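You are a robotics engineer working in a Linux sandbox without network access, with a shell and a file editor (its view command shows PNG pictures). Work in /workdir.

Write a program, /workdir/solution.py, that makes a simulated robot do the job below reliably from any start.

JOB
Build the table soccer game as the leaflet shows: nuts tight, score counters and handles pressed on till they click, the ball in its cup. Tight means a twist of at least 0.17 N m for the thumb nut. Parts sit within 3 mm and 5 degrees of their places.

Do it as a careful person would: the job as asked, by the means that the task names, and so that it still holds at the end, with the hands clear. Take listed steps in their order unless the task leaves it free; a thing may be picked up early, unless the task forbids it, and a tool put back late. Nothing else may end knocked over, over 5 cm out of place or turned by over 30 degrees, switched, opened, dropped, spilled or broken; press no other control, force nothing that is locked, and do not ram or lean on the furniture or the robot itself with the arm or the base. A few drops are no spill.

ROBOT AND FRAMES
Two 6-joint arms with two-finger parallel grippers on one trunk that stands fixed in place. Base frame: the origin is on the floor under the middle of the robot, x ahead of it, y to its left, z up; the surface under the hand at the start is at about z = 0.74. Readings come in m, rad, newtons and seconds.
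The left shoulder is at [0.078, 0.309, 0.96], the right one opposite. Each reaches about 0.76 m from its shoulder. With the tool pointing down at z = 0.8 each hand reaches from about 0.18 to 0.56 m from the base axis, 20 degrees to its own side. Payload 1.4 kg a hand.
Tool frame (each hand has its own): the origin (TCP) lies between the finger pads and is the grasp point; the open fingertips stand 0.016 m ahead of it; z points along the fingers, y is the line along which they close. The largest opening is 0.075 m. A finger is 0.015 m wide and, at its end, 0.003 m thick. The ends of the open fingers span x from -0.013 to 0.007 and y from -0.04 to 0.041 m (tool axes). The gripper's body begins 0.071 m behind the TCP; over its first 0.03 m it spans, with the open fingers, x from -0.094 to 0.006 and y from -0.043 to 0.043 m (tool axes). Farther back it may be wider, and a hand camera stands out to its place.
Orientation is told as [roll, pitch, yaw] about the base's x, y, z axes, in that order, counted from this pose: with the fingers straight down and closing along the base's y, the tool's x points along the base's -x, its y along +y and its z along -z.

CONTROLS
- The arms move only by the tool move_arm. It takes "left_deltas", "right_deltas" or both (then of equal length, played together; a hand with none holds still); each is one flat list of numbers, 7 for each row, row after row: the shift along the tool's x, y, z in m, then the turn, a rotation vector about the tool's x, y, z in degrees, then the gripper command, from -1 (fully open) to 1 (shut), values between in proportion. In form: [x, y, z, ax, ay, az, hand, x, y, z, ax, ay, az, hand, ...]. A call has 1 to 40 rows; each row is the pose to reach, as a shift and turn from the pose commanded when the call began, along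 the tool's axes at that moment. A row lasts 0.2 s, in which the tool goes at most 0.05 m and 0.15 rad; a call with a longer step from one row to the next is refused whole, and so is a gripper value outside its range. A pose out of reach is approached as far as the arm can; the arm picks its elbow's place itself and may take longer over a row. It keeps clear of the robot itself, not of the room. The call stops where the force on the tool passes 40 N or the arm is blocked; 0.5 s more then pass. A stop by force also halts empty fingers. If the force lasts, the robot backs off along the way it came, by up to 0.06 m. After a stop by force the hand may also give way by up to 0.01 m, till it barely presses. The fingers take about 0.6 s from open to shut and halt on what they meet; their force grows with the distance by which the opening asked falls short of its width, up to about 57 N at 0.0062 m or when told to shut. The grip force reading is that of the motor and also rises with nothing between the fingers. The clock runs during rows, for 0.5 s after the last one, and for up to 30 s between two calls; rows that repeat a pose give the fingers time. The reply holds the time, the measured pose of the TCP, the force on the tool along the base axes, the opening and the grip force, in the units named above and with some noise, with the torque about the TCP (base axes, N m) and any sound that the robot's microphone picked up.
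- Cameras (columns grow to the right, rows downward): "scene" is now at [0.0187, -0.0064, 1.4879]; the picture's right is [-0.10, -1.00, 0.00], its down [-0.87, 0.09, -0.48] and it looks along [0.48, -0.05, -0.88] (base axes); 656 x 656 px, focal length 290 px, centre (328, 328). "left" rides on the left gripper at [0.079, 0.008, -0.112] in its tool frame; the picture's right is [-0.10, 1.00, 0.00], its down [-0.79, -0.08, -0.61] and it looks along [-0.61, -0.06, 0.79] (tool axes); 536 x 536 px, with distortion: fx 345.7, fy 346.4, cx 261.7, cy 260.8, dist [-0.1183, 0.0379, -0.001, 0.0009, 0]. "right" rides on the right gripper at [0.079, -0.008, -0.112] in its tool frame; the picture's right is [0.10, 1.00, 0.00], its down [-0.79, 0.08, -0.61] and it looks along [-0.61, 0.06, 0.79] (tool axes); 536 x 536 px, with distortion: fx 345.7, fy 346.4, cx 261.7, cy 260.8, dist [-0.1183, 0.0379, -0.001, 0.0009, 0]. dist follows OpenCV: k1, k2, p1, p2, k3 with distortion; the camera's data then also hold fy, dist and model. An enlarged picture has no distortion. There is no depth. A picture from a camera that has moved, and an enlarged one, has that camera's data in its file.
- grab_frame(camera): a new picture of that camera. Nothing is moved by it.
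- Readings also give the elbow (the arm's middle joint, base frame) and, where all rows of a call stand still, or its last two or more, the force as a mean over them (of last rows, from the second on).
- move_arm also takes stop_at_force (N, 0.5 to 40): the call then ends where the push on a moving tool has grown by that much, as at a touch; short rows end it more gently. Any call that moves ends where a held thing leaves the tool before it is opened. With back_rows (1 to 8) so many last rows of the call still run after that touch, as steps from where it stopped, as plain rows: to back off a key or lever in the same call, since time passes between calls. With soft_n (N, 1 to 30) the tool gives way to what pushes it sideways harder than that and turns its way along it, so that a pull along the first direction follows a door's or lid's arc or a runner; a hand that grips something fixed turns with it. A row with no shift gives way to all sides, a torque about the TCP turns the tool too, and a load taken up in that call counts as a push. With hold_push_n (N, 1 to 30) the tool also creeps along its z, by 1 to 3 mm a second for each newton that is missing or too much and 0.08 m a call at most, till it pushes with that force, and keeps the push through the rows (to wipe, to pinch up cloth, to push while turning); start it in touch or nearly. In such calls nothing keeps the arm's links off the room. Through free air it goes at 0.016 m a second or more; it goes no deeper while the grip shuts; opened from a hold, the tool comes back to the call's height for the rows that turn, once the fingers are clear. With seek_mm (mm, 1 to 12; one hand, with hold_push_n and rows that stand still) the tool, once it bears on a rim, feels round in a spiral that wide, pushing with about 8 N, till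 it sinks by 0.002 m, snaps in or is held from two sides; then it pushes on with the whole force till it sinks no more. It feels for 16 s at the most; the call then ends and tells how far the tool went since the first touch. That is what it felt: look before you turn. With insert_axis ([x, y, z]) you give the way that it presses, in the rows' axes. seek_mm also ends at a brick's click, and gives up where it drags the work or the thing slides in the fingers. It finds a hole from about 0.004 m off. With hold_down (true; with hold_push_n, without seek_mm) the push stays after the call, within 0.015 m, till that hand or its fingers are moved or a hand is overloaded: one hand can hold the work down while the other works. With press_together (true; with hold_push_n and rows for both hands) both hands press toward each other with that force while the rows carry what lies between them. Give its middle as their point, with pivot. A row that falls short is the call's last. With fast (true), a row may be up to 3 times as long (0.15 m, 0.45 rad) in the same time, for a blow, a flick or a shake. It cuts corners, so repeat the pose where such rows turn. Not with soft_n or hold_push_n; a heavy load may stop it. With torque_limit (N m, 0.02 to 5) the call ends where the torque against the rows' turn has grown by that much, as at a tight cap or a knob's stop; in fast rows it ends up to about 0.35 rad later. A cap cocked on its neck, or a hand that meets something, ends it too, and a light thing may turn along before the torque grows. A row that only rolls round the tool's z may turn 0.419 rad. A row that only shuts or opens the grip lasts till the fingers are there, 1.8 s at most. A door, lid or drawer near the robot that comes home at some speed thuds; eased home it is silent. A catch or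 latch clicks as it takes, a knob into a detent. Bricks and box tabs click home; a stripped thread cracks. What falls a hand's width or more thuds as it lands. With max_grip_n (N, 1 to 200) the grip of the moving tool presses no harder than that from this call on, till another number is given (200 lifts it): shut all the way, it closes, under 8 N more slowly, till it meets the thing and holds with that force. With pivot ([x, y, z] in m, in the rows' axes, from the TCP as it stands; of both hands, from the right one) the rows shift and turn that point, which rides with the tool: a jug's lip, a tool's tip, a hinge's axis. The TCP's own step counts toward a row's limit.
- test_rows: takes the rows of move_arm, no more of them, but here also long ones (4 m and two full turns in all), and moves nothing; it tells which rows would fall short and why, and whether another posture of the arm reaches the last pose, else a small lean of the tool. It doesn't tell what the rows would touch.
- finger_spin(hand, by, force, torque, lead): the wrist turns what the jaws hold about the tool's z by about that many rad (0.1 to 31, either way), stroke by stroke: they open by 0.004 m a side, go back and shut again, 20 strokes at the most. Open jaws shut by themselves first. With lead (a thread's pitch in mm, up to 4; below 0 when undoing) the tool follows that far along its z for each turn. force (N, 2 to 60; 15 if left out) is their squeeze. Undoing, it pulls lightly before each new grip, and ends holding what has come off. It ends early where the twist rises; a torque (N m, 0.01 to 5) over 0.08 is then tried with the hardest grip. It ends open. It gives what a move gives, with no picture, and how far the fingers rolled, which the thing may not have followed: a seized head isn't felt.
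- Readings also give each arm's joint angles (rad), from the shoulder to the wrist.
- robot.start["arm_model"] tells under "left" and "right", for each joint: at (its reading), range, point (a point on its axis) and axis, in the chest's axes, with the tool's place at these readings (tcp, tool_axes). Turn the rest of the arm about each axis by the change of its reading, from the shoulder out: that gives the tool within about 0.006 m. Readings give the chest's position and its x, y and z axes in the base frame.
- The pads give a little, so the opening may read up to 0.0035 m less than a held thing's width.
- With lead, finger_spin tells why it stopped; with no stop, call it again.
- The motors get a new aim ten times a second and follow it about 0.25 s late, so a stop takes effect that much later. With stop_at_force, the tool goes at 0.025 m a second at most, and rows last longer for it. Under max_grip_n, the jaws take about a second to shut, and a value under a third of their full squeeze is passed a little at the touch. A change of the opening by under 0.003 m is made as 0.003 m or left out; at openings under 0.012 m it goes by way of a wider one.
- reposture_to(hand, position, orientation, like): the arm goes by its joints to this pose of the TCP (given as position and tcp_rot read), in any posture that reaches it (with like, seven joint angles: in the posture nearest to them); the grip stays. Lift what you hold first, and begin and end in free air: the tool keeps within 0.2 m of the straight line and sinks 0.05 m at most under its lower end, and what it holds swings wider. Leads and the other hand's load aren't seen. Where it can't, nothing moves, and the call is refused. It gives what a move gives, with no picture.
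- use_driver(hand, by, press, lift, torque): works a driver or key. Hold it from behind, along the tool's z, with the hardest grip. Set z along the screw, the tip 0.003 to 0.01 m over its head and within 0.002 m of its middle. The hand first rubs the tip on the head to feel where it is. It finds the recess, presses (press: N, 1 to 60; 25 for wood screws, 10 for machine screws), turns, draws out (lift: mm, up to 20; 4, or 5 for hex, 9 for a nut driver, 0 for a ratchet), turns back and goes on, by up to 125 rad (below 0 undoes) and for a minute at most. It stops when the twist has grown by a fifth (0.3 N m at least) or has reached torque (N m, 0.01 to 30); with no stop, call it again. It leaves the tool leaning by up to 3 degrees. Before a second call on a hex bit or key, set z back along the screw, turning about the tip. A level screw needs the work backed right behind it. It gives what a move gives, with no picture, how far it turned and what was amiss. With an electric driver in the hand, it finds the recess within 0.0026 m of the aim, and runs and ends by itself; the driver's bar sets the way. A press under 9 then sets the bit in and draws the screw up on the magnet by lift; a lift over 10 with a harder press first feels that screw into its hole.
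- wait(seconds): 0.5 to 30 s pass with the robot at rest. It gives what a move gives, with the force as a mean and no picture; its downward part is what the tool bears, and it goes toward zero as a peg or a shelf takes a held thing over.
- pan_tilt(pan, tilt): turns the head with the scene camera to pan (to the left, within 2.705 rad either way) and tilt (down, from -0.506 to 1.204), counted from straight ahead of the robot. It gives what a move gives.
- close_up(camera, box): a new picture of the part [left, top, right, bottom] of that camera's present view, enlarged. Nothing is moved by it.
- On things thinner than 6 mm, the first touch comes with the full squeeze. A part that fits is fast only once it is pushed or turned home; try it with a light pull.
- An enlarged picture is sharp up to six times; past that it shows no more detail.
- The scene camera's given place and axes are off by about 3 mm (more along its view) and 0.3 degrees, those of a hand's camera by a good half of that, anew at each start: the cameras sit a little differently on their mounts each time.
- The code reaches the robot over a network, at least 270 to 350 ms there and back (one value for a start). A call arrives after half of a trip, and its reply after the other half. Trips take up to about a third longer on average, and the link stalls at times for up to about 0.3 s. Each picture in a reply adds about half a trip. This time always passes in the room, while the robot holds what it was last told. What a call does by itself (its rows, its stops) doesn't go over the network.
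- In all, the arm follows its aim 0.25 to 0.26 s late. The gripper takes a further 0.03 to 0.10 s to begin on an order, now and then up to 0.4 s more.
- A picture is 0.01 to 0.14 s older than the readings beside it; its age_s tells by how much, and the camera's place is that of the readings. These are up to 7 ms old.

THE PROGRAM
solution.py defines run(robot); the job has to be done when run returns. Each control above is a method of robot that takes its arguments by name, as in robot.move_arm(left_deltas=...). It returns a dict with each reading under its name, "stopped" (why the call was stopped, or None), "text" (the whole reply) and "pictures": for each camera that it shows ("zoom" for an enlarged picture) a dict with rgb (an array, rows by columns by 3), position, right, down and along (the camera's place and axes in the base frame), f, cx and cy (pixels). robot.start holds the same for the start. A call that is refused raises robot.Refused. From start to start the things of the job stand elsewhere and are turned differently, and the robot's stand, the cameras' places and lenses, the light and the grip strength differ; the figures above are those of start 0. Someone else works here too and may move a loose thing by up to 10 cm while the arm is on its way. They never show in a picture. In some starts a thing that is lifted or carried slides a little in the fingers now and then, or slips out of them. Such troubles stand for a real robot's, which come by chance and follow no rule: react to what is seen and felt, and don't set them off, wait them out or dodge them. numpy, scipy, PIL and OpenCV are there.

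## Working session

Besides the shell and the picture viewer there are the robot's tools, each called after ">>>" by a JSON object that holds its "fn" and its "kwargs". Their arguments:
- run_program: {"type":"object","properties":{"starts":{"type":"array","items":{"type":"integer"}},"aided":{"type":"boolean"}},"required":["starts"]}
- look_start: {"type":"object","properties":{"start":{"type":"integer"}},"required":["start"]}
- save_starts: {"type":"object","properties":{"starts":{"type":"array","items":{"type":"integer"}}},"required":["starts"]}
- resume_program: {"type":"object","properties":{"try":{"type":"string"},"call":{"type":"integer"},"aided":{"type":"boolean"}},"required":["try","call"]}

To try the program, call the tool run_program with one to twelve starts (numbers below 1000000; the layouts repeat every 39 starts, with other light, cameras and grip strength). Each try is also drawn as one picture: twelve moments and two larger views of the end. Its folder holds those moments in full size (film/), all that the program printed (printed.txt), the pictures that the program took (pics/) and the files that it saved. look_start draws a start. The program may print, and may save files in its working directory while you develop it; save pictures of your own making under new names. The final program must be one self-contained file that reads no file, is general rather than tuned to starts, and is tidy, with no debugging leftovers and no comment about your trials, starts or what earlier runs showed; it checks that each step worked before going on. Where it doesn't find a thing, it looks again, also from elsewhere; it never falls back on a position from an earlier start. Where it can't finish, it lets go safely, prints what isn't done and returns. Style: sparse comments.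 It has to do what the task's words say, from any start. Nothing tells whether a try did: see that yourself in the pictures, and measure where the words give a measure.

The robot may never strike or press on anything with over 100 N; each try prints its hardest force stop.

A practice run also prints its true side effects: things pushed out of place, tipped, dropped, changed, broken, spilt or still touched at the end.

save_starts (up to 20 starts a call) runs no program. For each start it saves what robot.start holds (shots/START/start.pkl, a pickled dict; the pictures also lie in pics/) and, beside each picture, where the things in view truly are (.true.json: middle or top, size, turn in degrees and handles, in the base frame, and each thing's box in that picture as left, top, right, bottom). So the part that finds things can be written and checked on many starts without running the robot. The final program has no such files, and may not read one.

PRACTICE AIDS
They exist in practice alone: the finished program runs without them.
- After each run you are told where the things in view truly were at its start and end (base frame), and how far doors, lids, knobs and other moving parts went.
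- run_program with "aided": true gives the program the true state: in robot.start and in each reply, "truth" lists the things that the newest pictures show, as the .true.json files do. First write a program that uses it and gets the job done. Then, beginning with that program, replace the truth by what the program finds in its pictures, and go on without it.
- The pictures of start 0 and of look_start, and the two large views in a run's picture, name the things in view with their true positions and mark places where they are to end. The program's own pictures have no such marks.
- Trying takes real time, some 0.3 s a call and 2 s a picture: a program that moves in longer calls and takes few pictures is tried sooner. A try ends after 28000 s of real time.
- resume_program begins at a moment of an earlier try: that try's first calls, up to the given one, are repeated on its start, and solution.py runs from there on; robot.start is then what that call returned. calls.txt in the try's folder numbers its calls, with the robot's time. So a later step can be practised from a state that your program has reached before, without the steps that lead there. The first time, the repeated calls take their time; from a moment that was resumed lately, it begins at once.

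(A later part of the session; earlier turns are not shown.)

```bash
cd /workdir && cat src/f_calib.py src/g_find.py src/h_scene.py
```

```text
# ---------------------------------------------------------------- calibration

PRIOR = np.r_[rad([0.8, 0.9, 1.2, 2.8, 2.8, 2.8]), 0.0015, 0.0015, 0.003, rad([0.2, 0.2, 0.2, 0.35, 0.45]), 0.003, 0.002]
ERRORS = len(PRIOR)
PLAY = rad([0.15, 0.08, 0.08, 0.12, 0.15, 0.15])


def sensitivity(arm, q, B):
    """How a pose B that is seen from this posture shifts and turns with each of the arm's errors."""
    axes, at, T = links(arm.side, q + arm.bend(q))
    R, eye = B[:3, :3], T @ arm.eye
    E = eye[:3, :3].T

    def turns(about, centres):
        return np.c_[np.cross(about, B[:3, 3] - centres) @ R, about @ R]

    def shifts(along):
        return np.c_[along @ R, np.zeros((len(along), 3))]

    return np.r_[turns(axes, at), shifts(E), turns(E, eye[:3, 3]), turns(np.array([X, Y]), at[0]), shifts([Z, axes[4]])].T


class Calibration:
    """Each arm's joint offsets and camera mount, solved with the places of things that stand flat."""

    def __init__(self, arms):
        self.arms, self.places, self.sightings = list(arms), [], []
        self.spread = np.diag(np.tile(PRIOR, 2) ** 2)

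    def landmark(self, T):
        self.places.append(np.array([T[0, 3], T[1, 3], yaw_of(T)]))
        self.spread = np.pad(self.spread, (0, 3))
        return len(self.places) - 1

    def pose(self, mark):
        return flat(*self.places[mark])

    def linear(self, arm, q, B, mark):
        A = np.zeros((6, len(self.spread)))
        k = ERRORS * self.arms.index(arm)
        A[:, k:k + ERRORS] = sensitivity(arm, q, B)
        if mark is not None:
            m = 2 * ERRORS + 3 * mark
            A[:3, m:m + 2], A[3:, m + 2] = -B[:2, :3].T, -B[2, :3]
        J = A[:, k:k + 6] * PLAY
        return A, J @ J.T + loose(0.15, 0.03)

    def doubt(self, view, B, mark=None):
        """The covariance of the pose at which a thing at B will appear in this view."""
        A, noise = self.linear(view.arm, view.q, B, mark)
        return 2 * (A @ self.spread @ A.T + noise)

    def add(self, view, found, mark):
        self.sightings.append(dict(arm=view.arm, q=view.q, seen=inv(view.pose) @ found.pose,
                                   spread=4 * found.spread, mark=mark))
        for _ in range(4):
            x = np.concatenate([arm.errors for arm in self.arms] + self.places)
            H = np.diag(np.r_[np.tile(PRIOR, 2) ** -2.0, np.full(3 * len(self.places), 1e-2)])
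            b = H @ np.r_[np.tile(USUAL, 2) - x[:2 * ERRORS], np.zeros(3 * len(self.places))]
            for s in self.sightings:
                arm = s["arm"]
                if "A" not in s or np.abs(arm.errors - s["errors"]).max() > 0.004:
                    B = arm.pose_at(s["q"]) @ arm.eye @ s["seen"]
                    A, noise = self.linear(arm, s["q"], B, s["mark"])
                    s.update(A=A, W=np.linalg.inv(noise + s["spread"]), x=x, errors=arm.errors, new="A" not in s,
                             miss=gap(self.pose(s["mark"]), B))
                A, n = s["A"], len(s["x"])
                miss = s["miss"] + A @ (x[:n] - s["x"])
                W = s["W"] / (1 if s.pop("new", False) else 1 + miss @ s["W"] @ miss / 25)
                H[:n, :n] += A.T @ W @ A
                b[:n] -= A.T @ W @ miss
            self.spread = np.linalg.inv(H)
            step = self.spread @ b
            x = x + step
            self.arms[0].errors, self.arms[1].errors, places = np.split(x, [ERRORS, 2 * ERRORS])
            self.places = list(places.reshape(-1, 3))
            if np.abs(step).max() < 2e-4:
                break
# ---------------------------------------------------------------- finding things by colour

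class Chart:
    """The table from above: what some views agree on, apart from what known things cover in them."""

    def __init__(self, views, known=()):
        self.views, self.known = views, known
        self.free = [view.open & ~view.shadow(known) for view in views]
        self.layers = {}

    def layer(self, tint=None, level=0.0):
        """How much of each cell has this colour at this height; with no colour, how much is bare."""
        if (tint, level) not in self.layers:
            total, seen = np.zeros((2, *GRID), np.float32)
            for view, free in zip(self.views, self.free):
                weight = view.sharpness(GROUND[::5, ::5] + [2 * CELL, 2 * CELL, 0])
                weight = cv2.resize(np.float32(weight), GRID[::-1])
                total += weight * view.from_above((tint(view.image) if tint else view.bare) * free, level)
                seen += weight * view.from_above(free, level)
            self.layers[tint, level] = total / (seen + 0.02)
        return self.layers[tint, level]

    def spot(self, kind, rests=None, least=0.4, count=6):
        """Rough poses, the best first, at which a kind's colours show."""
        found = []
        for rest in range(len(kind.rests)) if rests is None else rests:
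            plans = [self.layer(tint, level) for tint, level, _ in kind.stencils(rest, 0.0)]
            at = np.argwhere(sum(plans) > 0.5)
            if len(at) < 12:
                continue
            low, high = np.maximum(at.min(0) - 20, 0), at.max(0) + 20
            plans = [plan[low[0]:high[0], low[1]:high[1]] for plan in plans]
            yaws = kind.headings(rest)
            scores = np.array([sum(cv2.filter2D(plan, -1, stencil, borderType=cv2.BORDER_CONSTANT)
                                   for plan, (*_, stencil) in zip(plans, kind.stencils(rest, yaw))) for yaw in yaws])
            best = scores.max(0)
            for i, j in np.argwhere((best > least) & (best == cv2.dilate(best, np.ones((13, 13))))):
                pose = flat(*CELLS[low[0] + i, low[1] + j], yaws[scores[:, i, j].argmax()]) @ kind.rests[rest]
                found.append((best[i, j], pose))
        return sorted(found, key=lambda f: -f[0])[:count]

    def clearest(self, kind, T, count=3):
        P = put(T, kind.body.p[::7])
        worth = []
        for view, free in zip(self.views, self.free):
            u, v = np.int32(np.clip(view.pixels(P), -1, view.size)).T + 1
            worth.append(np.mean(np.pad(free, 1)[v, u] * view.sharpness(P)))
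        return [i for i in np.argsort(worth)[::-1][:count] if worth[i] > 0.15 * max(worth)]

    def examine(self, kind, T):
        """The fitted pose, and from 0 to 1 how well edges and colour bear it out."""
        chosen = self.clearest(kind, T)
        found = fit([self.views[i] for i in chosen], kind.body, T, resting(T, 4, 6 * (kind.yaws > 1)), self.known, kind.tint)
        both = either = 1e-6
        for i in chosen:
            view = self.views[i]
            near = view.shadow([(kind.body, found.pose, 5 * MM)]) & self.free[i]
            own, tinted = view.shadow([(kind.body, found.pose, 0)])[near], kind.patches[0][0](view.image[near])
            both, either = both + own @ tinted, either + np.maximum(own, tinted).sum()
        return found, both / either


def find_landmark(view, kind, others=()):
    """The case or the full rack, in a picture whose camera may be some degrees off."""
    best = Fit(None)
    for _, T in Chart([view]).spot(kind, least=0.2, count=3):
        sight = T[:3, :3].T @ (T[:3, 3] - view.pose[:3, 3])
        spread = loose(4, 3.5)
        spread[:3, :3] += np.outer(sight, sight) * 0.04 ** 2
        found = fit([view], kind.body, T, spread, others, rounds=2)
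        found = fit([view], kind.body, found.pose, spread / 2, others)
        best = max(best, found, key=lambda f: f.score * (f.count > 100))
        if best.score > 0.65:
            break
    return best


# ---------------------------------------------------------------- the scene

CRUISE = TABLE + 0.105
PARK = {"left": frame((0.28, 0.42, 0.97), DOWN), "right": frame((0.28, -0.42, 0.97), DOWN)}
REACH = np.minimum(*(norm(CELLS - base[:2], axis=2) for base in BASE.values()))


class Trouble(Exception):
    pass


def cells(P):
    return tuple(np.moveaxis(np.clip(np.rint((P[..., :2] - CORNER) / CELL).astype(int), 0, np.array(GRID) - 1), -1, 0))


def footprint(bodies):
    mask = np.zeros(GRID, np.uint8)
    for body, T, *_ in bodies:
        cv2.fillConvexPoly(mask, cv2.convexHull(np.int32((put(T, body.corners)[:, 1::-1] - CORNER[::-1]) / CELL + 0.5)), 1)
    return mask > 0


def distance_from(mask):
    return cv2.distanceTransform(np.uint8(~mask), cv2.DIST_L2, 5) * CELL


class Thing:
    """A body whose pose is kept relative to what carries it: a hand, another thing or nothing."""

    def __init__(self, kind, pose, base=None):
        self.kind, self.body = kind, kind.body
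        self.move(pose, base)
        self.faced = kind not in (GOAL, HANDLE)

    def move(self, pose, base=None):
        self.base, self.local = base, pose if base is None else inv(base.pose) @ pose

    @property
    def pose(self):
        return self.local if self.base is None else self.base.pose @ self.local

    def box(self, margin=0.0):
        return put(self.pose, list(itertools.product(*zip(self.body.low - margin, self.body.high + margin))))


class Room:
    """What a hand or a part could run into."""

    def __init__(self, things, heights):
        self.things, self.heights = [(t.body, inv(t.pose), t.box(0.02)) for t in things], heights
        self.points = np.concatenate([put(t.pose, t.body.p) for t in things])

    def around(self, body, T):
        """The clearance of a body, up to 0.02 m, from all but the table."""
        P = put(T, np.r_[body.p, body.corners])
        tall = self.heights[cells(P)]
        least = np.min(P[:, 2] - TABLE - tall, initial=0.02, where=tall > 0)
        for other, back, bounds in self.things:
            near = P[np.all((P > bounds.min(0)) & (P < bounds.max(0)), 1)]
            if len(near):
                least = min(least, other.distance(put(back, near)).min())
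        near = put(inv(T), self.points[self.points[:, 2] > P[:, 2].min() - 0.01])
        near = near[np.all((near > body.low - 0.02) & (near < body.high + 0.02), 1)]
        return min(least, body.distance(near).min()) if len(near) else least


class Scene:
    """What is known of the table, and the ways to move over it and learn more."""

    def __init__(self, robot):
        self.arms = self.left, self.right = Arm(robot, "left"), Arm(robot, "right")
        self.calibration = Calibration(self.arms)
        self.things, self.album = [], []
        self.table = (CELLS[..., 0] > 0.15) & (np.abs(CELLS[..., 1]) < 0.62)
        self.heights = np.float32((CELLS[..., 0] > 0.7) | (CELLS[..., 1] > 0.52)) * 0.22

    def other(self, arm):
        return self.right if arm is self.left else self.left

    def bodies(self, *but):
        return [(thing.body, thing.pose, 2 * MM) for thing in self.things if thing not in but]

    def room(self, *but):
        return Room([thing for thing in self.things if thing not in but], self.heights)

    def look(self, arm, points=None):
        picture = arm.snap(points)
        screens = [(hand_at(round(arm.width / MM), False), arm.pose, 2 * MM), *self.other(arm).bulk()]
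        view = View(picture, arm.pose @ arm.eye, screens, self.bodies())
        view.arm, view.q = arm, arm.q
        return view

    def headroom(self, T, points):
        """How far these points of the tool stay above the cruising height and above all that is tall."""
        P = put(T, points)
        return (P[:, 2] - np.maximum(CRUISE, TABLE + self.heights[cells(P)] + 0.02)).min()

    def travel(self, arm, T, rest=2):
        """Up, across and down to a pose, with the other arm out of the way."""
        if T is not PARK[arm.side]:
            self.park(self.other(arm))
        load = [put(thing.local, thing.body.p[::5]) for thing in self.things if thing.base is arm]
        points = np.concatenate([arm.hand.corners, arm.hand.p[::3], *load])

        def raised(T):
            return arm.lifted(T, max(-self.headroom(T, points), 0))

        if not arm.exact:
            arm.glide(raised(arm.pose))
            arm.anchor()
        A, A2, B2 = arm.pose, raised(arm.pose), raised(T)
        path = arm.paced([arm.reading_for(raised(arm.pose_at(q))) for q in np.linspace(*map(arm.reading_for, (A2, B2)), 12)])
        if norm(gap(A, A2)) > 0.003:
            path = arm.line(A, A2) + path
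        if norm(gap(T, B2)) > 0.003:
            path += arm.line(B2, T)
        if not arm.follow(path, rest=rest):
            raise Trouble("a move was cut short")

    def park(self, arm):
        if norm(gap(arm.pose, PARK[arm.side])[:3]) > 0.05:
            self.travel(arm, PARK[arm.side], rest=0)

    # ------------------------------------------------------------ the first survey

    def discover(self, arm, kind, places):
        """Looks for a landmark from here, and then over each of these places."""
        for place in [None, *places]:
            if place is not None:
                self.travel(arm, arm.viewpoints(np.array([*place, TABLE]), 0.36, (15, 30))[0])
            view = self.look(arm)
            self.album.append(view)
            found = find_landmark(view, kind)
            if found.score > 0.6 and found.count > 250:
                thing = Thing(kind, found.pose)
                thing.mark = self.calibration.landmark(found.pose)
                self.things.append(thing)
                self.sighted(view, found, thing)
                return thing
        raise Trouble(f"the {kind.name} was not found")

    def sighted(self, view, found, landmark):
        self.calibration.add(view, found, landmark.mark)
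        for thing in self.things:
            thing.move(self.calibration.pose(thing.mark))
        for view in self.album:
            view.pose = view.arm.pose_at(view.q) @ view.arm.eye

    def calibrate(self, arm, count):
        """Looks at the landmarks from the postures that tell most about the arm's errors."""
        calibration, done = self.calibration, []
        for _ in range(count):
            offers = []
            for thing, (distance, x) in itertools.product(self.things, ((0.25, -0.08), (0.3, 0.04), (0.38, 0), (0.45, 0))):
                for T in arm.viewpoints(thing.pose[:3, 3] + [x, 0, 0.03], distance, (0, 20, 40, 55), range(-180, 180, 30)):
                    q = arm.reading_for(T)
                    if self.headroom(T, arm.hand.corners) > 0.03 and all(np.abs(q - p).max() > 0.35 for p in done):
                        A, noise = calibration.linear(arm, q, thing.pose, thing.mark)
                        news = np.linalg.solve(noise + loose(0.3, 0.1), A @ calibration.spread @ A.T)
                        offers.append((np.linalg.slogdet(np.eye(6) + news)[1] - 0.6 * np.abs(q - arm.q).max(), T, thing))
            if not offers:
                return
            _, T, thing = max(offers, key=lambda offer: offer[0])
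            self.travel(arm, T)
            done.append(arm.q)
            view = self.look(arm)
            self.album.append(view)
            found = fit([view], thing.body, thing.pose, calibration.doubt(view, thing.pose, thing.mark))
            if found.score < 0.62:
                found = max(found, find_landmark(view, thing.kind), key=lambda f: f.score)
            if found.score > 0.6 and found.count > 150:
                self.sighted(view, found, thing)

    def sweep(self, arm, wanted, most, before=(), distance=0.31):
        """Yields views that between them cover the wanted cells, as far as this arm can see them."""
        def covered(eye):
            q = put(inv(eye), P)
            far, (x, y) = norm(q, axis=1), q[:, :2].T / np.abs(q[:, 2])
            return (q[:, 2] > 0) & (np.abs(x) < 0.7) & (y > -0.72) & (y < -0.08) & (far < 0.47) & (eye[2, 3] - TABLE > 0.62 * far)

        P = GROUND[::8, ::8][wanted[::8, ::8]]
        enough = min(12, 0.15 * len(P))
        for view in before:
            P = P[~covered(view.pose)]
        targets = np.unique(np.round(P / 0.1), axis=0) * [0.1, 0.1, 0] + Z * TABLE
        T = np.array([T for p in targets for T in arm.viewpoints(p, distance, (5, 25, 40), range(-180, 180, 45))
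                      if self.headroom(T, arm.hand.corners) > 0.01])
        covers = np.array([covered(t @ arm.eye) for t in T])
        for _ in range(most if len(T) else 0):
            best = np.argmax(covers.sum(1) / (1.5 + np.abs(joints(arm.side, T) - arm.q).max(1)))
            if covers[best].sum() <= enough:
                return
            arm.opening = OPEN
            self.travel(arm, T[best])
            covers = covers[:, ~covers[best]]
            yield self.look(arm)

    def survey(self):
        wanted = self.table & (REACH < 0.76)
        self.park(self.left)
        self.case = self.discover(self.right, CASE, [(0.45, -0.15), (0.45, -0.35), (0.45, 0)])
        self.calibrate(self.right, 7)
        self.album += self.sweep(self.right, wanted & (CELLS[..., 1] < 0), 8, self.album)
        self.park(self.right)
        rack = self.discover(self.left, FULL_RACK, [(0.42, 0.42), (0.58, 0.42), (0.45, 0.2)])
        self.calibrate(self.left, 9)
        self.album += self.sweep(self.left, wanted, 8, self.album)
        self.rack = Thing(RACK, rack.pose)
        self.things = [self.case, self.rack]
        self.things += [Thing(kind, rack.pose @ frame(np.array([x, 0, 45]) * MM), self.rack) for kind, x in zip(RODS, RACKED)]
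        chart = Chart(self.album, self.bodies())
        self.map_table(chart)
        self.collect(chart, LOOSE, [0])
        self.map_heights(chart)

    def map_table(self, chart):
        clear = cv2.morphologyEx(np.uint8(chart.layer() > 0.7), cv2.MORPH_OPEN, np.ones((7, 7)))
        taken = footprint(self.bodies())
        labels = cv2.connectedComponents(clear | (distance_from(taken) < 0.015), connectivity=4)[1]
        top = np.isin(labels, labels[taken]) & (clear > 0)
        self.table = cv2.fillConvexPoly(np.zeros(GRID, np.uint8), cv2.convexHull(np.argwhere(top)[:, ::-1].copy()), 1) > 0

    def map_heights(self, chart):
        """Carves the space over unexplained cells wherever a view looked through it at the bare table."""
        x, y = np.moveaxis(CELLS, -1, 0)
        margins = (x > 0.64) & (y > -0.45) | (x > 0.28) & (y > self.rack.pose[1, 3])
        solid = margins & (chart.layer() < 0.4) & (distance_from(footprint(self.bodies())) > 0.03)
        through = [cv2.erode(np.uint8(view.bare & free), np.ones((5, 5))) for view, free in zip(chart.views, chart.free)]
        heights = np.zeros(GRID, np.float32)
        for level in np.arange(0.02, 0.25, 0.02):
            for view, mask in zip(chart.views, through):
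                if view.pose[2, 3] > TABLE + level + 0.03:
                    ahead = (GROUND + Z * level - view.pose[:3, 3]) @ view.pose[:3, 2] > 0.03
                    solid &= ~(ahead & (view.from_above(mask, level) > 0.9))
            heights[cv2.morphologyEx(np.uint8(solid), cv2.MORPH_OPEN, np.ones((5, 5))) > 0] = level + 0.02
        self.heights = cv2.dilate(heights, np.ones((7, 7)))

    def collect(self, chart, wanted, rests=None):
        """Adds, of each kind, up to so many things that the chart shows and that are not yet known."""
        offers, added = [], []
        allowed = distance_from(self.table) < 0.01
        for kind, count in wanted.items():
            for likeness, T in chart.spot(kind, rests, count=count + 16):
                if allowed[cells(T[:3, 3])]:
                    found, overlap = chart.examine(kind, T)
                    if found.score > 0.3 and overlap > 0.5:
                        offers.append((likeness * found.score * overlap, Thing(kind, kind.settled(found.pose))))
        for worth, thing in sorted(offers, key=lambda offer: -offer[0]):
            own = footprint([(thing.body, thing.pose)])
            shared = (own & footprint([(t.body, t.pose) for t in added])).sum() / own.sum()
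            if worth > 0.12 and shared < 0.25 and sum(t.kind is thing.kind for t in added) < wanted[thing.kind]:
                added.append(thing)
                log("found", thing.kind.name, thing.pose[:2, 3] * 1000, round(np.degrees(yaw_of(thing.pose))), round(worth, 2))
        self.things += added
        return added
```

```bash
cd /workdir && cat src/i_plan.py src/j_hands.py src/k_job.py; for f in build rec ck x3 env rp mont t; do echo "## $f"; cat dev/$f.py; done
```

```text
# ---------------------------------------------------------------- choosing grips and stopovers

class Hop:
    """One carry: the hand, its pose on the thing, where the thing goes, and the openings at either end."""

    def __init__(self, arm, grasp, width, openings, pose, last):
        self.arm, self.grasp, self.width, self.openings, self.pose, self.last = arm, grasp, width, openings, pose, last


def tilt_of(T):
    return np.degrees(np.arccos(np.clip(-T[..., 2, 2], -1, 1)))


def efforts(arms, kind, poses):
    """For each pose of a thing, and each arm and grip in turn: how awkward that is, or inf."""
    costs = np.full((len(poses), len(arms), len(kind.grasps)), np.inf, np.float32)
    lowest = np.array([put(G, hand_at(round(width / MM) + 6).corners) for G, width in zip(kind.grasps, kind.widths)])
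    attitudes, group = np.unique(np.round(poses[:, 2], 4) + 0.0, axis=0, return_inverse=True)
    for k, up in enumerate(attitudes):
        level = np.abs(kind.grasps[:, :3, 1] @ up[:3]) < 0.1
        usable = np.flatnonzero(level & ((lowest @ up[:3]).min(1) + up[3] > TABLE + 1.2 * MM))
        rows = np.flatnonzero(group.ravel() == k)
        for part in np.array_split(rows, 1 + len(rows) * len(usable) // 30000):
            W = poses[part, None] @ kind.grasps[usable]
            for a, arm in enumerate(arms):
                slack = arm.slack(W)
                cost = kind.costs[usable] + (tilt_of(W) / 35) ** 2 + 0.6 * np.exp(-np.maximum(slack, 0) / 0.08)
                costs[part[:, None], a, usable] = np.where((slack > 0.035) & roomy(arm.side, W), cost, np.inf)
    return costs.reshape(len(poses), -1)


def widest(room, W, width):
    """The opening with which the hand fits round a thing here, and what the lack of space costs."""
    for margin, cost in ((16, 0), (10, 0.4), (6, 1)):
        opening = min(round(width / MM) + margin, 75)
        clear = room.around(hand_at(opening), W)
        if clear > 1.5 * MM:
            return opening * MM, cost + 0.5 * (clear < 4 * MM)
    return None, np.inf


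def route(arms, room, thing, ends, stops=None, lean=50):
    """The first carry on the easiest way to one of the ends, or None.

    ends: poses and their costs. stops: poses to set it down in on the way, those it then lies in, and their costs.
    """
    kind, count = thing.kind, len(ends[0])
    stops = stops or (np.zeros((0, 4, 4)), np.zeros((0, 4, 4)), np.zeros(0))
    start = thing.pose if thing.base or kind is CASE else kind.settled(thing.pose)
    places = np.r_[[start], stops[1]], np.r_[ends[0], stops[0]]
    take, give = costs = [efforts(arms, kind, poses) for poses in places]
    give[:count][np.tile(tilt_of(places[1][:count, None] @ kind.grasps) > lean, len(arms))] = np.inf
    openings = {}
    while len(openings) < 2500:
        value = np.r_[ends[1], np.full(len(stops[2]), np.inf)].astype(np.float32)
        for _ in range(5 if len(stops[2]) else 1):
            onward = give + value[:, None]
            total = take + onward.min(0) + 2
            value[count:] = total[1:].min(1) + stops[2]
        if np.isinf(total[0].min()):
            return None
        chain, at = [], 0
        while not chain or at > 0:
            grip = total[at].argmin()
            to = onward[:, grip].argmin()
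            chain += [(0, at, grip), (1, to, grip)]
            at = to - count + 1
        worse = 0
        for key in chain:
            if key not in openings:
                side, node, grip = key
                g = grip % len(kind.grasps)
                openings[key], extra = widest(room, places[side][node] @ kind.grasps[g], kind.widths[g])
                costs[side][node, grip] += extra
                worse += extra
        if not worse:
            _, to, grip = chain[1]
            a, g = divmod(grip, len(kind.grasps))
            log("route", kind.name, len(chain) // 2, "hops", round(float(total[0].min()), 1), arms[a].side, len(openings), "checks", places[1][to][:2, 3] * 1000,
                "tilts", tilt_of(start @ kind.grasps[g]).round(), tilt_of(places[1][to] @ kind.grasps[g]).round())
            return Hop(arms[a], kind.grasps[g], kind.widths[g], [openings[key] for key in chain[:2]], places[1][to], to < count)


def free_spots(kind, taken):
    """Ways to set a thing down clear of the taken cells: as placed, as it then lies, and how cramped."""
    space, rng = distance_from(taken), np.random.default_rng(0)
    P = GROUND[48:190:6, 70:440:6].reshape(-1, 3)
    P = P[space[cells(P)] > 0.015]
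    outline = kind.body.p[::max(len(kind.body.p) // 60, 1)]
    placed = np.array([flat(0, 0, rad(yaw), 0) @ poise for yaw in range(0, 360, 15) for poise in kind.poises])
    lying = np.array([shifted(kind.settled(T), -Z * TABLE) for T in placed])
    way, at = rng.integers(len(placed), size=20000), rng.integers(len(P), size=20000)
    clear = space[cells(np.array([put(T, outline) for T in lying])[way] + P[at, None])].min(1)
    best = np.argsort(-np.minimum(clear, 0.04) - 0.025 * rng.random(len(clear)))[:160000 // len(kind.grasps)]
    best = best[clear[best] > 0.012]
    placed, lying = placed[way[best]], lying[way[best]]
    placed[:, :3, 3] += P[at[best]]
    lying[:, :3, 3] += P[at[best]]
    return placed, lying, np.maximum(0.04 - clear[best], 0) * 40 + 3 * norm(placed[:, 2, :3] - lying[:, 2, :3], axis=1)


# ---------------------------------------------------------------- handling things

class Hands(Scene):
    """Finding, taking, carrying and setting down."""

    def taken(self, *but):
        return footprint(self.bodies(*but)) | ~self.table | (self.heights > 0)

    def measure(self, thing, view, spread, tint=None):
        others = self.bodies(thing, *(t for t in self.things if t.base is thing and thing.kind is not CASE))
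        found = fit([view], thing.body, thing.pose, spread, others, tint)
        log("  fit", thing.kind.name, mmd(gap(thing.pose, found.pose)), round(found.score, 2), round(found.count))
        return found

    def check(self, thing, arm):
        """Whether a thing on the table shows about where it should; its pose is then corrected."""
        view = self.look(arm, thing.box(0.02))
        for mm in (3, 10):
            found = self.measure(thing, view, resting(thing.pose, mm, mm * (thing.kind.yaws > 1)), thing.kind.tint)
            if found.score > 0.5:
                thing.move(found.pose, thing.base)
                return True
        return False

    def hunt(self, kind, around):
        """Searches ever farther from a point for a thing of this kind that is not yet known."""
        for radius in (0.05, 0.14, 0.3, 1.5):
            wanted = (norm(CELLS - around[:2], axis=2) < radius) & (distance_from(self.table) < 0.02) & (REACH < 0.8)
            views = []
            for arm in sorted(self.arms, key=lambda arm: norm(BASE[arm.side] - around)):
                for view in self.sweep(arm, wanted, 10, views, 0.25 if radius < 0.1 else 0.31):
                    views.append(view)
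                    added = self.collect(Chart(views[-3:], self.bodies()), {kind: 1})
                    if added:
                        return added[0]
        raise Trouble(f"a {kind.name} was not found")

    def recover(self, thing):
        around = thing.pose[:3, 3]
        self.things.remove(thing)
        self.hunt(thing.kind, around)

    def take(self, thing, hop):
        """Grips a thing. False if it lay elsewhere than thought, so that the grip has to be chosen anew."""
        arm, planned = hop.arm, thing.pose
        arm.opening = OPEN
        self.travel(arm, arm.lifted(planned @ hop.grasp, 0.06))
        if not self.check(thing, arm):
            self.recover(thing)
            return False
        if norm(thing.box() - put(planned, put(inv(thing.pose), thing.box())), axis=1).max() > 0.006:
            return False
        W = thing.pose @ hop.grasp
        arm.opening = hop.openings[0]
        arm.follow(arm.line(arm.pose, arm.lifted(W, 0.025)) + arm.line(arm.lifted(W, 0.025), shifted(W, Z * 0.008), 0.5))
        arm.glide(W, 0.2)
        miss = gap(W, arm.pose)
        log("  at grasp", mmd(miss))
        if norm(miss[:3]) > 0.0025:
            arm.glide(W, 0.2)
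            log("  again", mmd(gap(W, arm.pose)))
        before = inv(arm.pose) @ thing.pose
        arm.grip(0, max_grip_n=thing.kind.squeeze)
        log("  width", arm.width * 1000, hop.width * 1000, mmd(gap(W, arm.pose)))
        if not hop.width - 0.005 < arm.width < hop.width + 0.003:
            self.let_go(arm, hop.openings[0])
            return False
        slid = gap(np.eye(4), before @ hop.grasp) * [1, 0, 1, 0, 1, 0]
        thing.move(arm.pose @ nudge(np.eye(4), slid) @ inv(hop.grasp), arm)
        return True

    def let_go(self, arm, opening):
        arm.grip(opening)
        if norm(gap(arm.pose, arm.pose_at(arm.aim))[:3]) > 0.015:
            arm.relax()
        arm.glide(arm.lifted(arm.pose, 0.035), 0.5, rest=0)

    def feel(self, thing, view):
        """Measures how a thing sits in the hand."""
        arm = thing.base
        if arm.width < 0.002:
            raise Trouble(f"the {thing.kind.name} was dropped")
        pinch = inv(thing.local) @ frame(PAD)
        J = np.kron(np.eye(2), pinch[:3, :3])
        J[:3, 3:] = np.cross(np.eye(3), pinch[:3, 3]) @ pinch[:3, :3]
        best = Fit(thing.pose)
        for mm, degrees in ((1.5, 1), (5, 6)):
            found = self.measure(thing, view, J @ loose([mm, 1.5, mm], [0.7, degrees, 1]) @ J.T, thing.kind.tint)
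            best = max(best, found, key=lambda f: f.score)
            if best.score > 0.6:
                break
        if best.score > 0.35:
            thing.move(best.pose, arm)

    def lay(self, thing, hop):
        arm = hop.arm
        self.travel(arm, arm.lifted(hop.pose @ inv(thing.local), 0.02))
        self.feel(thing, self.look(arm, thing.box(0.005)))
        arm.glide(shifted(hop.pose @ inv(thing.local), -Z * MM), 0.25, free=False)
        log("  laid", mmd(gap(hop.pose, thing.pose)))
        thing.move(thing.kind.settled(thing.pose))
        self.let_go(arm, hop.openings[1])

    def haul(self, arm, poses, force):
        """Drags what the hand bears on; what the load holds back is added to the commands."""
        arm.ramp(arm.aim + arm.effort(arm.q, force))
        for T in poses:
            if not arm.ramp(arm.reading_for(T) + arm.aim - arm.q, 3):
                break
            log("  haul", mmd(gap(T, arm.pose)), np.degrees(arm.aim - arm.q))
        arm.relax()


# ---------------------------------------------------------------- the job

class Seat:
    """A part's place in the case, and how far the part slides down into it."""

    def __init__(self, kind, place, yaw, depth, lean=35):
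        self.kind, self.local, self.depth, self.lean = kind, frame(np.array(place) * MM, turn(Z * rad(yaw))), depth * MM, lean
        self.thing = None


def between(A, B, t):
    return frame(A[:3, 3] + t * (B[:3, 3] - A[:3, 3]), A[:3, :3] @ turn(t * rotvec(A[:3, :3].T @ B[:3, :3])))


class Job(Hands):
    def loose_parts(self, kind=None):
        return [t for t in self.things if t.base in (None, self.rack) and t.kind in (*LOOSE, *RODS) and kind in (None, t.kind)]

    def swept(self, T):
        return footprint([(CASE.body, between(self.case.pose, T, t)) for t in np.linspace(0, 1, 6)])

    def stand(self):
        """Where the case should stand for both arms to work on it, with the least to clear away."""
        start, offers = self.case.pose, []
        flip = np.pi * (start[0, 0] < 0)
        edge = distance_from(self.table)
        for x, y, yaw in itertools.product(np.arange(0.32, 0.42, 0.0075), np.arange(-0.25, -0.08, 0.01), rad(range(0, 45, 4))):
            T = flat(x, y, yaw)
            studs = put(T, [(0.132, 0.089, 0.085), (0.132, -0.089, 0.085)])
            radial = [turn(Z * np.arctan2(*(p - BASE["right"])[1::-1])) @ DOWN for p in studs]
            slack = min(self.right.slack(frame(p, R)) for p, R in zip(studs, radial))
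            near = norm((put(T, (-0.154, 0, 0)) - BASE["right"])[:2])
            left = norm((put(T, (0.1, 0.15, 0)) - BASE["left"])[:2])
            if slack > 0.06 and near > 0.175 and left < 0.52:
                overhang = edge[cells(put(T, [(-0.144, 0.042, 0), (-0.144, -0.042, 0)]))].max()
                offers.append((overhang * 60 + max(left - 0.47, 0) * 30 + np.exp(-slack / 0.1) + max(0.19 - near, 0) * 50, flat(x, y, yaw + flip)))
        best = np.inf, None
        for cost, T in sorted(offers, key=lambda offer: offer[0])[:250]:
            passed, final = distance_from(self.swept(T)), distance_from(footprint([(CASE.body, T)]))
            for thing in self.loose_parts():
                at = cells(put(thing.pose, thing.body.p[::4]))
                if passed[at].min() < 0.012 or final[at].min() < 0.022:
                    cost += {RING: 20, RAIL: 1.5}.get(thing.kind, 1)
            best = min(best, (cost + 0.5 * abs(wrap(yaw_of(T) - yaw_of(start))), T), key=lambda offer: offer[0])
        log("stand", best[0], best[1][:2, 3] * 1000, np.degrees(yaw_of(best[1])), len(offers))
        return best[1]

    def carry(self, thing, hop):
        if self.take(thing, hop):
            self.lay(thing, hop)

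    def bring_case(self):
        T = self.stand()
        barred = (distance_from(self.swept(T)) < 0.012) | (distance_from(footprint([(CASE.body, T)])) < 0.022)
        for _ in range(20):
            in_way = [t for t in self.loose_parts() if t.kind is not RING and barred[cells(put(t.pose, t.body.p))].any()]
            if not in_way:
                break
            thing = in_way[0]
            placed, _, costs = free_spots(thing.kind, self.taken(thing) | barred)
            hop = route(self.arms, self.room(thing), thing, (placed, costs + 2 * norm(placed[:, :2, 3] - (0.38, -0.2), axis=1)))
            self.carry(thing, hop)
        checkpoint(self)
        case = self.case
        for _ in range(3):
            hop = route([self.right], self.room(case), case, (T[None], [0]), lean=25)
            if self.take(case, hop):
                break
        arm, start = hop.arm, case.pose
        steps = int(norm(gap(start, T)[:3]) / 0.015 + abs(gap(start, T)[5]) / 0.06) + 1
        poses = [shifted(between(start, T, min(t / steps, 1)), Z * MM) @ inv(case.local) for t in range(1, steps + 3)]
        self.haul(arm, poses, 3 * unit(poses[0][:3, 3] - arm.pose[:3, 3]))
        case.move(CASE.settled(case.pose))
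        self.let_go(arm, 0.03)
        self.travel(arm, arm.viewpoints(case.pose[:3, 3], 0.3)[0])
        found = self.measure(case, self.look(arm), resting(case.pose, 8, 4))
        case.move(CASE.settled(found.pose))
        log("case off", mmd(gap(T, case.pose)))
        checkpoint(self)


## build
import sys,glob
src=''.join(open(f).read() for f in sorted(glob.glob('/workdir/src/*.py')))
for f in sys.argv[1:]: src+=open(f'/workdir/dev/{f}.py').read()
open('/workdir/solution.py','w').write(src)
compile(src,'solution.py','exec')
print(len(src.splitlines()),'lines')
## rec


# ======================== dev recorder
import pickle, time as _time, traceback
np.set_printoptions(precision=2, suppress=True, linewidth=190)


class Tape:
    def __init__(s, robot):
        s.r, s.start, s.Refused, s.n, s.t = robot, robot.start, robot.Refused, 0, 0.0
        s.f = getattr(robot, 'replay', False) is not True; s.k = 0
        s.keep('start', {}, robot.start); _TAPE[0] = s

    def keep(s, name, k, r, rgb=False):
        if s.f:
            if isinstance(r, dict):
                r = dict(r, pictures={c: {a: b for a, b in p.items() if a != 'rgb' or rgb} for c, p in r.get('pictures', {}).items()})
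            with open(f'tape{s.k // 150:02d}.pkl', 'ab') as f: pickle.dump((name, k, r), f)
            s.k += 1

    def __getattr__(s, name):
        def call(**k):
            try:
                r = getattr(s.r, name)(**k)
            except s.Refused as e:
                s.keep(name, k, str(e)); log('REFUSED', name, e); raise
            s.n += 1; s.t = r.get('time', s.t); s.keep(name, k, r)
            if r.get('stopped'): log('STOPPED', name, r['stopped'])
            if 'out of reach' in r.get('text', ''): log([l for l in r['text'].split('\n') if 'out of reach' in l])
            for key in r:
                if 'sound' in key or 'heard' in key: log(key, r[key])
            return r
        return call


def mmd(g): return np.r_[np.asarray(g[:3]) * 1000, np.degrees(g[3:])]
def truth(r, name): return [t for t in r.get('truth', []) if name in t['name']]
_TAPE = [None]
def log(*a):
    t = _TAPE[0]
    if t is not None and t.f:
        with open('log.txt', 'a') as f: print(f'[{t.n} {t.t:.0f}s]', *a, file=f)
    else: print(*a)
## ck


# ======================== dev checkpoints
import os, sys
def _named():
    g = globals(); out = {}
    for k in [*LOOSE, *RODS, CASE, RACK]: out['K' + k.name] = k; out['B' + k.name] = k.body
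    out['KFULL'] = FULL_RACK; out['BFULL'] = FULL_RACK.body
    for n in ('Thing', 'Scene', 'Arm', 'Calibration', 'View', 'Body', 'Hands', 'Planner', 'Job', 'Seat'):
        if n in g: out['C' + n] = g[n]
    return out
def save_state(S, name, album=False):
    ids = {id(v): k for k, v in _named().items()}; ids[id(S.left.robot)] = 'robot'
    class P(pickle.Pickler):
        def persistent_id(s, o): return ids.get(id(o))
    keep = S.album
    if not album: S.album = []
    with open(name, 'wb') as f: P(f).dump(S.__dict__)
    S.album = keep
def load_state(S, robot, name):
    names = dict(_named(), robot=robot)
    class U(pickle.Unpickler):
        def persistent_load(s, k): return names[k]
    S.__dict__.update(U(open(name, 'rb')).load()); return S
def checkpoint(S, album=False):
    t = _TAPE[0]
    save_state(S, f'state{t.n:04d}.pkl', album); log('CHECKPOINT', t.n)
## x3
def run(robot):
    robot = Tape(robot)
    S = Job(robot); S.survey(); checkpoint(S, True); S.bring_case()
## env
import sys,glob,json,pickle,os,time
sys.path.insert(0,'/workdir/dev')
from PIL import Image
from mont import mont
for _f in sorted(glob.glob('/workdir/src/*.py'))+['/workdir/dev/rec.py','/workdir/dev/ck.py']: exec(compile(open(_f).read(),_f,'exec'))
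def tape(d):
    out=[]
    for g in sorted(glob.glob(d+'/tape*.pkl')):
        f=open(g,'rb')
        while True:
            try: out.append(pickle.load(f))
            except Exception: break
    for c,p in out[0][2]['pictures'].items():
        if os.path.exists(f'{d}/pics/000_{c}.png'): p['rgb']=np.array(Image.open(f'{d}/pics/000_{c}.png').convert('RGB'))
    pics=iter(sorted((p for p in glob.glob(d+'/pics/*_zoom.png')),key=lambda p:int(os.path.basename(p).split('_')[0])))
    for name,k,r in out:
        if name=='close_up' and isinstance(r,dict): r['pictures']['zoom']['file']=next(pics,None)
    return out
def rgb(p): return dict(p,rgb=np.array(Image.open(p['file']).convert('RGB')))
class End(BaseException): pass
class Replay:
    replay=True
    class Refused(Exception): pass
    def __init__(s,d,stop=None): s.T=tape(d); s.start=s.T[0][2]; s.i=0; s.stop=stop; s.warned=False
    def __getattr__(s,name):
        def call(**k):
            s.i+=1
            if s.i>=len(s.T) or s.i==s.stop: raise End()
            n,k0,r=s.T[s.i]
            if n!=name: print('DIVERGED at',s.i,n,name); raise End()
            if isinstance(r,str): raise s.Refused(r)
            if n=='close_up': r=dict(r,pictures={'zoom':rgb(r['pictures']['zoom'])})
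            return r
        return call
def draw(view,items,k=1):
    im=cv2.resize(view.image,None,fx=k,fy=k,interpolation=cv2.INTER_CUBIC)
    for n,(B,T) in enumerate(items):
        i,_=B.seen(put(inv(T),view.pose[:3,3])); i=i[put(inv(view.pose)@T,B.p[i])[:,2]>0.02]
        a=(view.pixels(put(T,B.p[i]-B.dir[i]*B.length[i,None]*.3))+.5)*k-.5; b=(view.pixels(put(T,B.p[i]+B.dir[i]*B.length[i,None]*.3))+.5)*k-.5
        for p,q in zip(a,b):
            if np.abs(np.r_[p,q]).max()<5000: cv2.line(im,tuple((p*16).astype(int)),tuple((q*16).astype(int)),[(0,255,255),(255,0,255),(255,255,0)][n%3],1,cv2.LINE_AA,4)
    return im
class Fake:
    replay=True
    class Refused(Exception): pass
    def __init__(s,start): s.start=start
def state(f,cls=None):
    cls=cls or globals().get('Job',Scene); return load_state(cls.__new__(cls),Fake(None),f if f[0]=='/' else '/workdir/runs/'+f)
def up(m,k=1.2): return cv2.resize(np.ascontiguousarray(np.uint8(np.clip(m,0,255))[::-1,::-1]),None,fx=k,fy=k)
def topview(S,k=1.2):
    im=np.zeros(GRID+(3,)); im[S.table]=(90,80,60); im[...,0]+=S.heights*650
    for t in S.things: im[footprint([(t.body,t.pose)])]={CASE:(0,120,0),RACK:(120,90,0),GOAL:(255,255,255),RAIL:(200,0,200),NUT:(0,255,255),HANDLE:(0,0,0),BALL:(255,200,0),RING:(150,150,150)}.get(t.kind,(255,60,60) if 'red' in t.kind.name else (60,60,255))
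    return up(im,k)
## rp
# replay a run with the current sources: rp.py RUN main
from env import *
os.chdir('/workdir/runs/'+sys.argv[1])
exec(open(f'/workdir/dev/{sys.argv[2]}.py').read())
try: run(Replay('.'))
except End: print('end of tape')
## mont
import sys
from PIL import Image, ImageDraw
def mont(files,cols=3,size=None,out='/tmp/m.png'):
    ims=[Image.open(f).convert('RGB') if isinstance(f,str) else Image.fromarray(f) for f in files]
    if size: ims=[im.resize((size,int(size*im.height/im.width)),Image.LANCZOS) for im in ims]
    w=max(i.width for i in ims);h=max(i.height for i in ims)
    W=Image.new('RGB',(w*min(cols,len(ims)),h*((len(ims)+cols-1)//cols)))
    for i,im in enumerate(ims):
        if isinstance(files[i],str): ImageDraw.Draw(im).text((3,3),files[i].split('/')[-1],fill=(255,255,0))
        W.paste(im,((i%cols)*w,(i//cols)*h))
    W.save(out)
if __name__=='__main__':
    mont(sys.argv[3:],int(sys.argv[1]),int(sys.argv[2]) or None)
## t
from env import *
ims=[]
for f in sorted(glob.glob('/workdir/runs/016*/state*')):
    S=state(f); t0=time.time(); T=S.stand(); print(time.time()-t0)
    barred = (distance_from(S.swept(T)) < 0.012) | (distance_from(footprint([(CASE.body, T)])) < 0.022)
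    for thing in [t for t in S.loose_parts() if barred[cells(put(t.pose, t.body.p))].any()]:
        t0=time.time(); placed, _, costs = free_spots(thing.kind, S.taken(thing) | barred)
        hop = route(S.arms, S.room(thing), thing, (placed, costs + 2 * norm(placed[:, :2, 3] - (0.38, -0.2), axis=1))); print(thing.kind.name,time.time()-t0)
        if hop: thing.move(hop.pose)
    route([S.right], S.room(S.case), S.case, (T[None], [0]), lean=25)
    S.case.move(T); ims.append(topview(S))
mont(ims,2)
```

```bash
cd /workdir && python3 dev/build.py rec ck x3 && ls start0/pics shots | head -50
```

```text
1651 lines
shots:
0
1
10
11
12
13
14
15
16
17
18
19
2
20
21
22
23
24
25
26
3
4
5
6
7
8
9

start0/pics:
000_left.json
000_left.png
000_right.json
000_right.png
000_scene.json
000_scene.png
```

View /tmp/m.png

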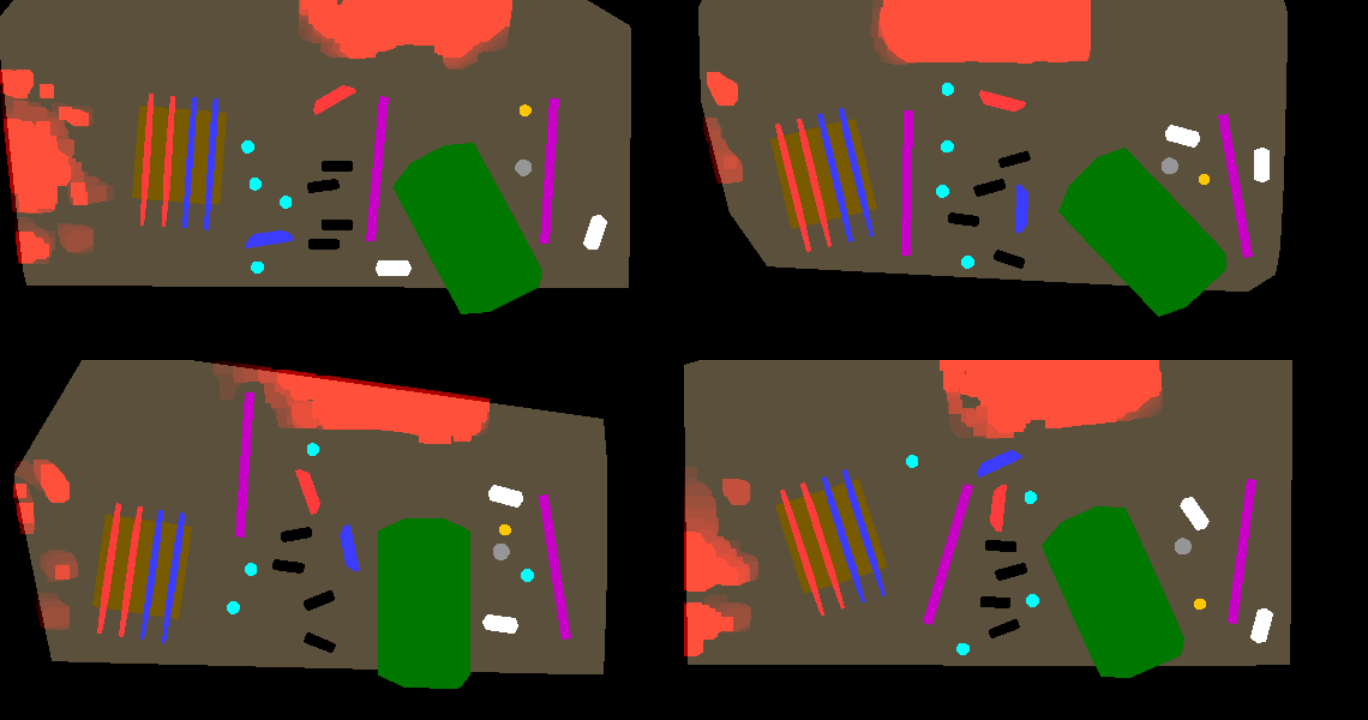

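>>> {"fn": "run_program", "kwargs": {"starts": [8,1]}}

```text
start 8: the program ran to its end; ended at 233 s after 105 calls; force stops 0; side effects: none; picture: runs/017_start8/film.png
truly, at the start (base frame, m): soccer game case middle [0.468, -0.149, 0.781], turned -88.0 degrees; red defense rod middle [0.456, 0.432, 0.776], turned -137.0 degrees; blue attack rod middle [0.484, 0.347, 0.776], turned -137.0 degrees; red attack rod middle [0.442, 0.475, 0.776], turned -137.0 degrees; blue defense rod middle [0.47, 0.39, 0.776], turned -137.0 degrees; goal middle [0.253, -0.159, 0.76], turned 83.0 degrees; side rail middle [0.435, 0.175, 0.746], turned -106.0 degrees; goal middle [0.528, -0.34, 0.76], turned 35.0 degrees; side rail middle [0.45, -0.435, 0.746], turned 83.0 degrees; small ball middle [0.34, -0.353, 0.751], turned -102.0 degrees; rod handle middle [0.285, 0.057, 0.75], turned -159.0 degrees; thumb nut middle [0.559, 0.001, 0.746], turned -71.0 degrees; rod handle middle [0.34, 0.075, 0.75], turned 0.0 degrees; thumb nut middle [0.344, -0.001, 0.746], turned -173.0 degrees; rod handle middle [0.404, 0.043, 0.75], turned -163.0 degrees; thumb nut middle [0.243, 0.141, 0.746], turned 106.0 degrees
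truly, at the end (base frame, m): soccer game case middle [0.359, -0.173, 0.781], turned -66.0 degrees; red defense rod middle [0.456, 0.432, 0.776], turned -137.0 degrees; blue attack rod middle [0.484, 0.347, 0.776], turned -137.0 degrees; red attack rod middle [0.442, 0.475, 0.776], turned -137.0 degrees; blue defense rod middle [0.47, 0.39, 0.776], turned -137.0 degrees; goal middle [0.409, -0.358, 0.76], turned -44.0 degrees; side rail middle [0.435, 0.175, 0.746], turned -106.0 degrees; goal middle [0.528, -0.34, 0.76], turned 35.0 degrees; side rail middle [0.45, -0.435, 0.746], turned 83.0 degrees; small ball middle [0.34, -0.353, 0.751], turned -102.0 degrees; rod handle middle [0.285, 0.057, 0.75], turned -159.0 degrees; thumb nut middle [0.559, 0.001, 0.746], turned -71.0 degrees; rod handle middle [0.34, 0.075, 0.75], turned 0.0 degrees; thumb nut middle [0.344, -0.001, 0.746], turned -173.0 degrees; rod handle middle [0.404, 0.043, 0.75], turned -163.0 degrees; thumb nut middle [0.243, 0.141, 0.746], turned 106.0 degrees

start 1: the program ran to its end; ended at 285 s after 135 calls; force stops 0; side effects: none; picture: runs/017_start1/film.png
truly, at the start (base frame, m): soccer game case middle [0.501, -0.101, 0.781], turned -88.0 degrees; red defense rod middle [0.441, 0.47, 0.776], turned -137.0 degrees; blue attack rod middle [0.466, 0.383, 0.776], turned -138.0 degrees; red attack rod middle [0.428, 0.513, 0.776], turned -138.0 degrees; blue defense rod middle [0.453, 0.427, 0.776], turned -137.0 degrees; goal middle [0.304, -0.313, 0.76], turned -34.0 degrees; side rail middle [0.441, 0.275, 0.746], turned -90.0 degrees; goal middle [0.393, -0.292, 0.76], turned -99.0 degrees; side rail middle [0.471, -0.404, 0.746], turned 102.0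 degrees; small ball middle [0.279, -0.142, 0.751], turned 128.0 degrees; rod handle middle [0.297, 0.061, 0.75], turned 164.0 degrees; thumb nut middle [0.288, 0.146, 0.746], turned 56.0 degrees; rod handle middle [0.375, 0.158, 0.75], turned -6.0 degrees; thumb nut middle [0.527, 0.2, 0.746], turned 167.0 degrees; rod handle middle [0.444, 0.108, 0.75], turned -162.0 degrees; thumb nut middle [0.648, 0.205, 0.746], turned -88.0 degrees
truly, at the end (base frame, m): soccer game case middle [0.367, -0.213, 0.781], turned -42.0 degrees; red defense rod middle [0.441, 0.47, 0.776], turned -137.0 degrees; blue attack rod middle [0.466, 0.383, 0.776], turned -138.0 degrees; red attack rod middle [0.428, 0.513, 0.776], turned -138.0 degrees; blue defense rod middle [0.453, 0.427, 0.776], turned -137.0 degrees; goal middle [0.568, -0.289, 0.76], turned -104.0 degrees; side rail middle [0.441, 0.275, 0.746], turned -90.0 degrees; goal middle [0.518, -0.455, 0.76], turned -178.0 degrees; side rail middle [0.471, -0.404, 0.746], turned 102.0 degrees; small ball middle [0.486, -0.335, 0.751], turned 143.0 degrees; rod handle middle [0.375, 0.158, 0.75], turned -6.0 degrees; thumb nut middle [0.527, 0.2, 0.746], turned 167.0 degrees; rod handle middle [0.444, 0.108, 0.75], turned -162.0 degrees; thumb nut middle [0.648, 0.205, 0.746], turned -88.0 degrees; rod handle middle [0.507, 0.062, 0.75], turned 20.0 degrees; thumb nut middle [0.432, 0.205, 0.746], turned 173.0 degrees
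```

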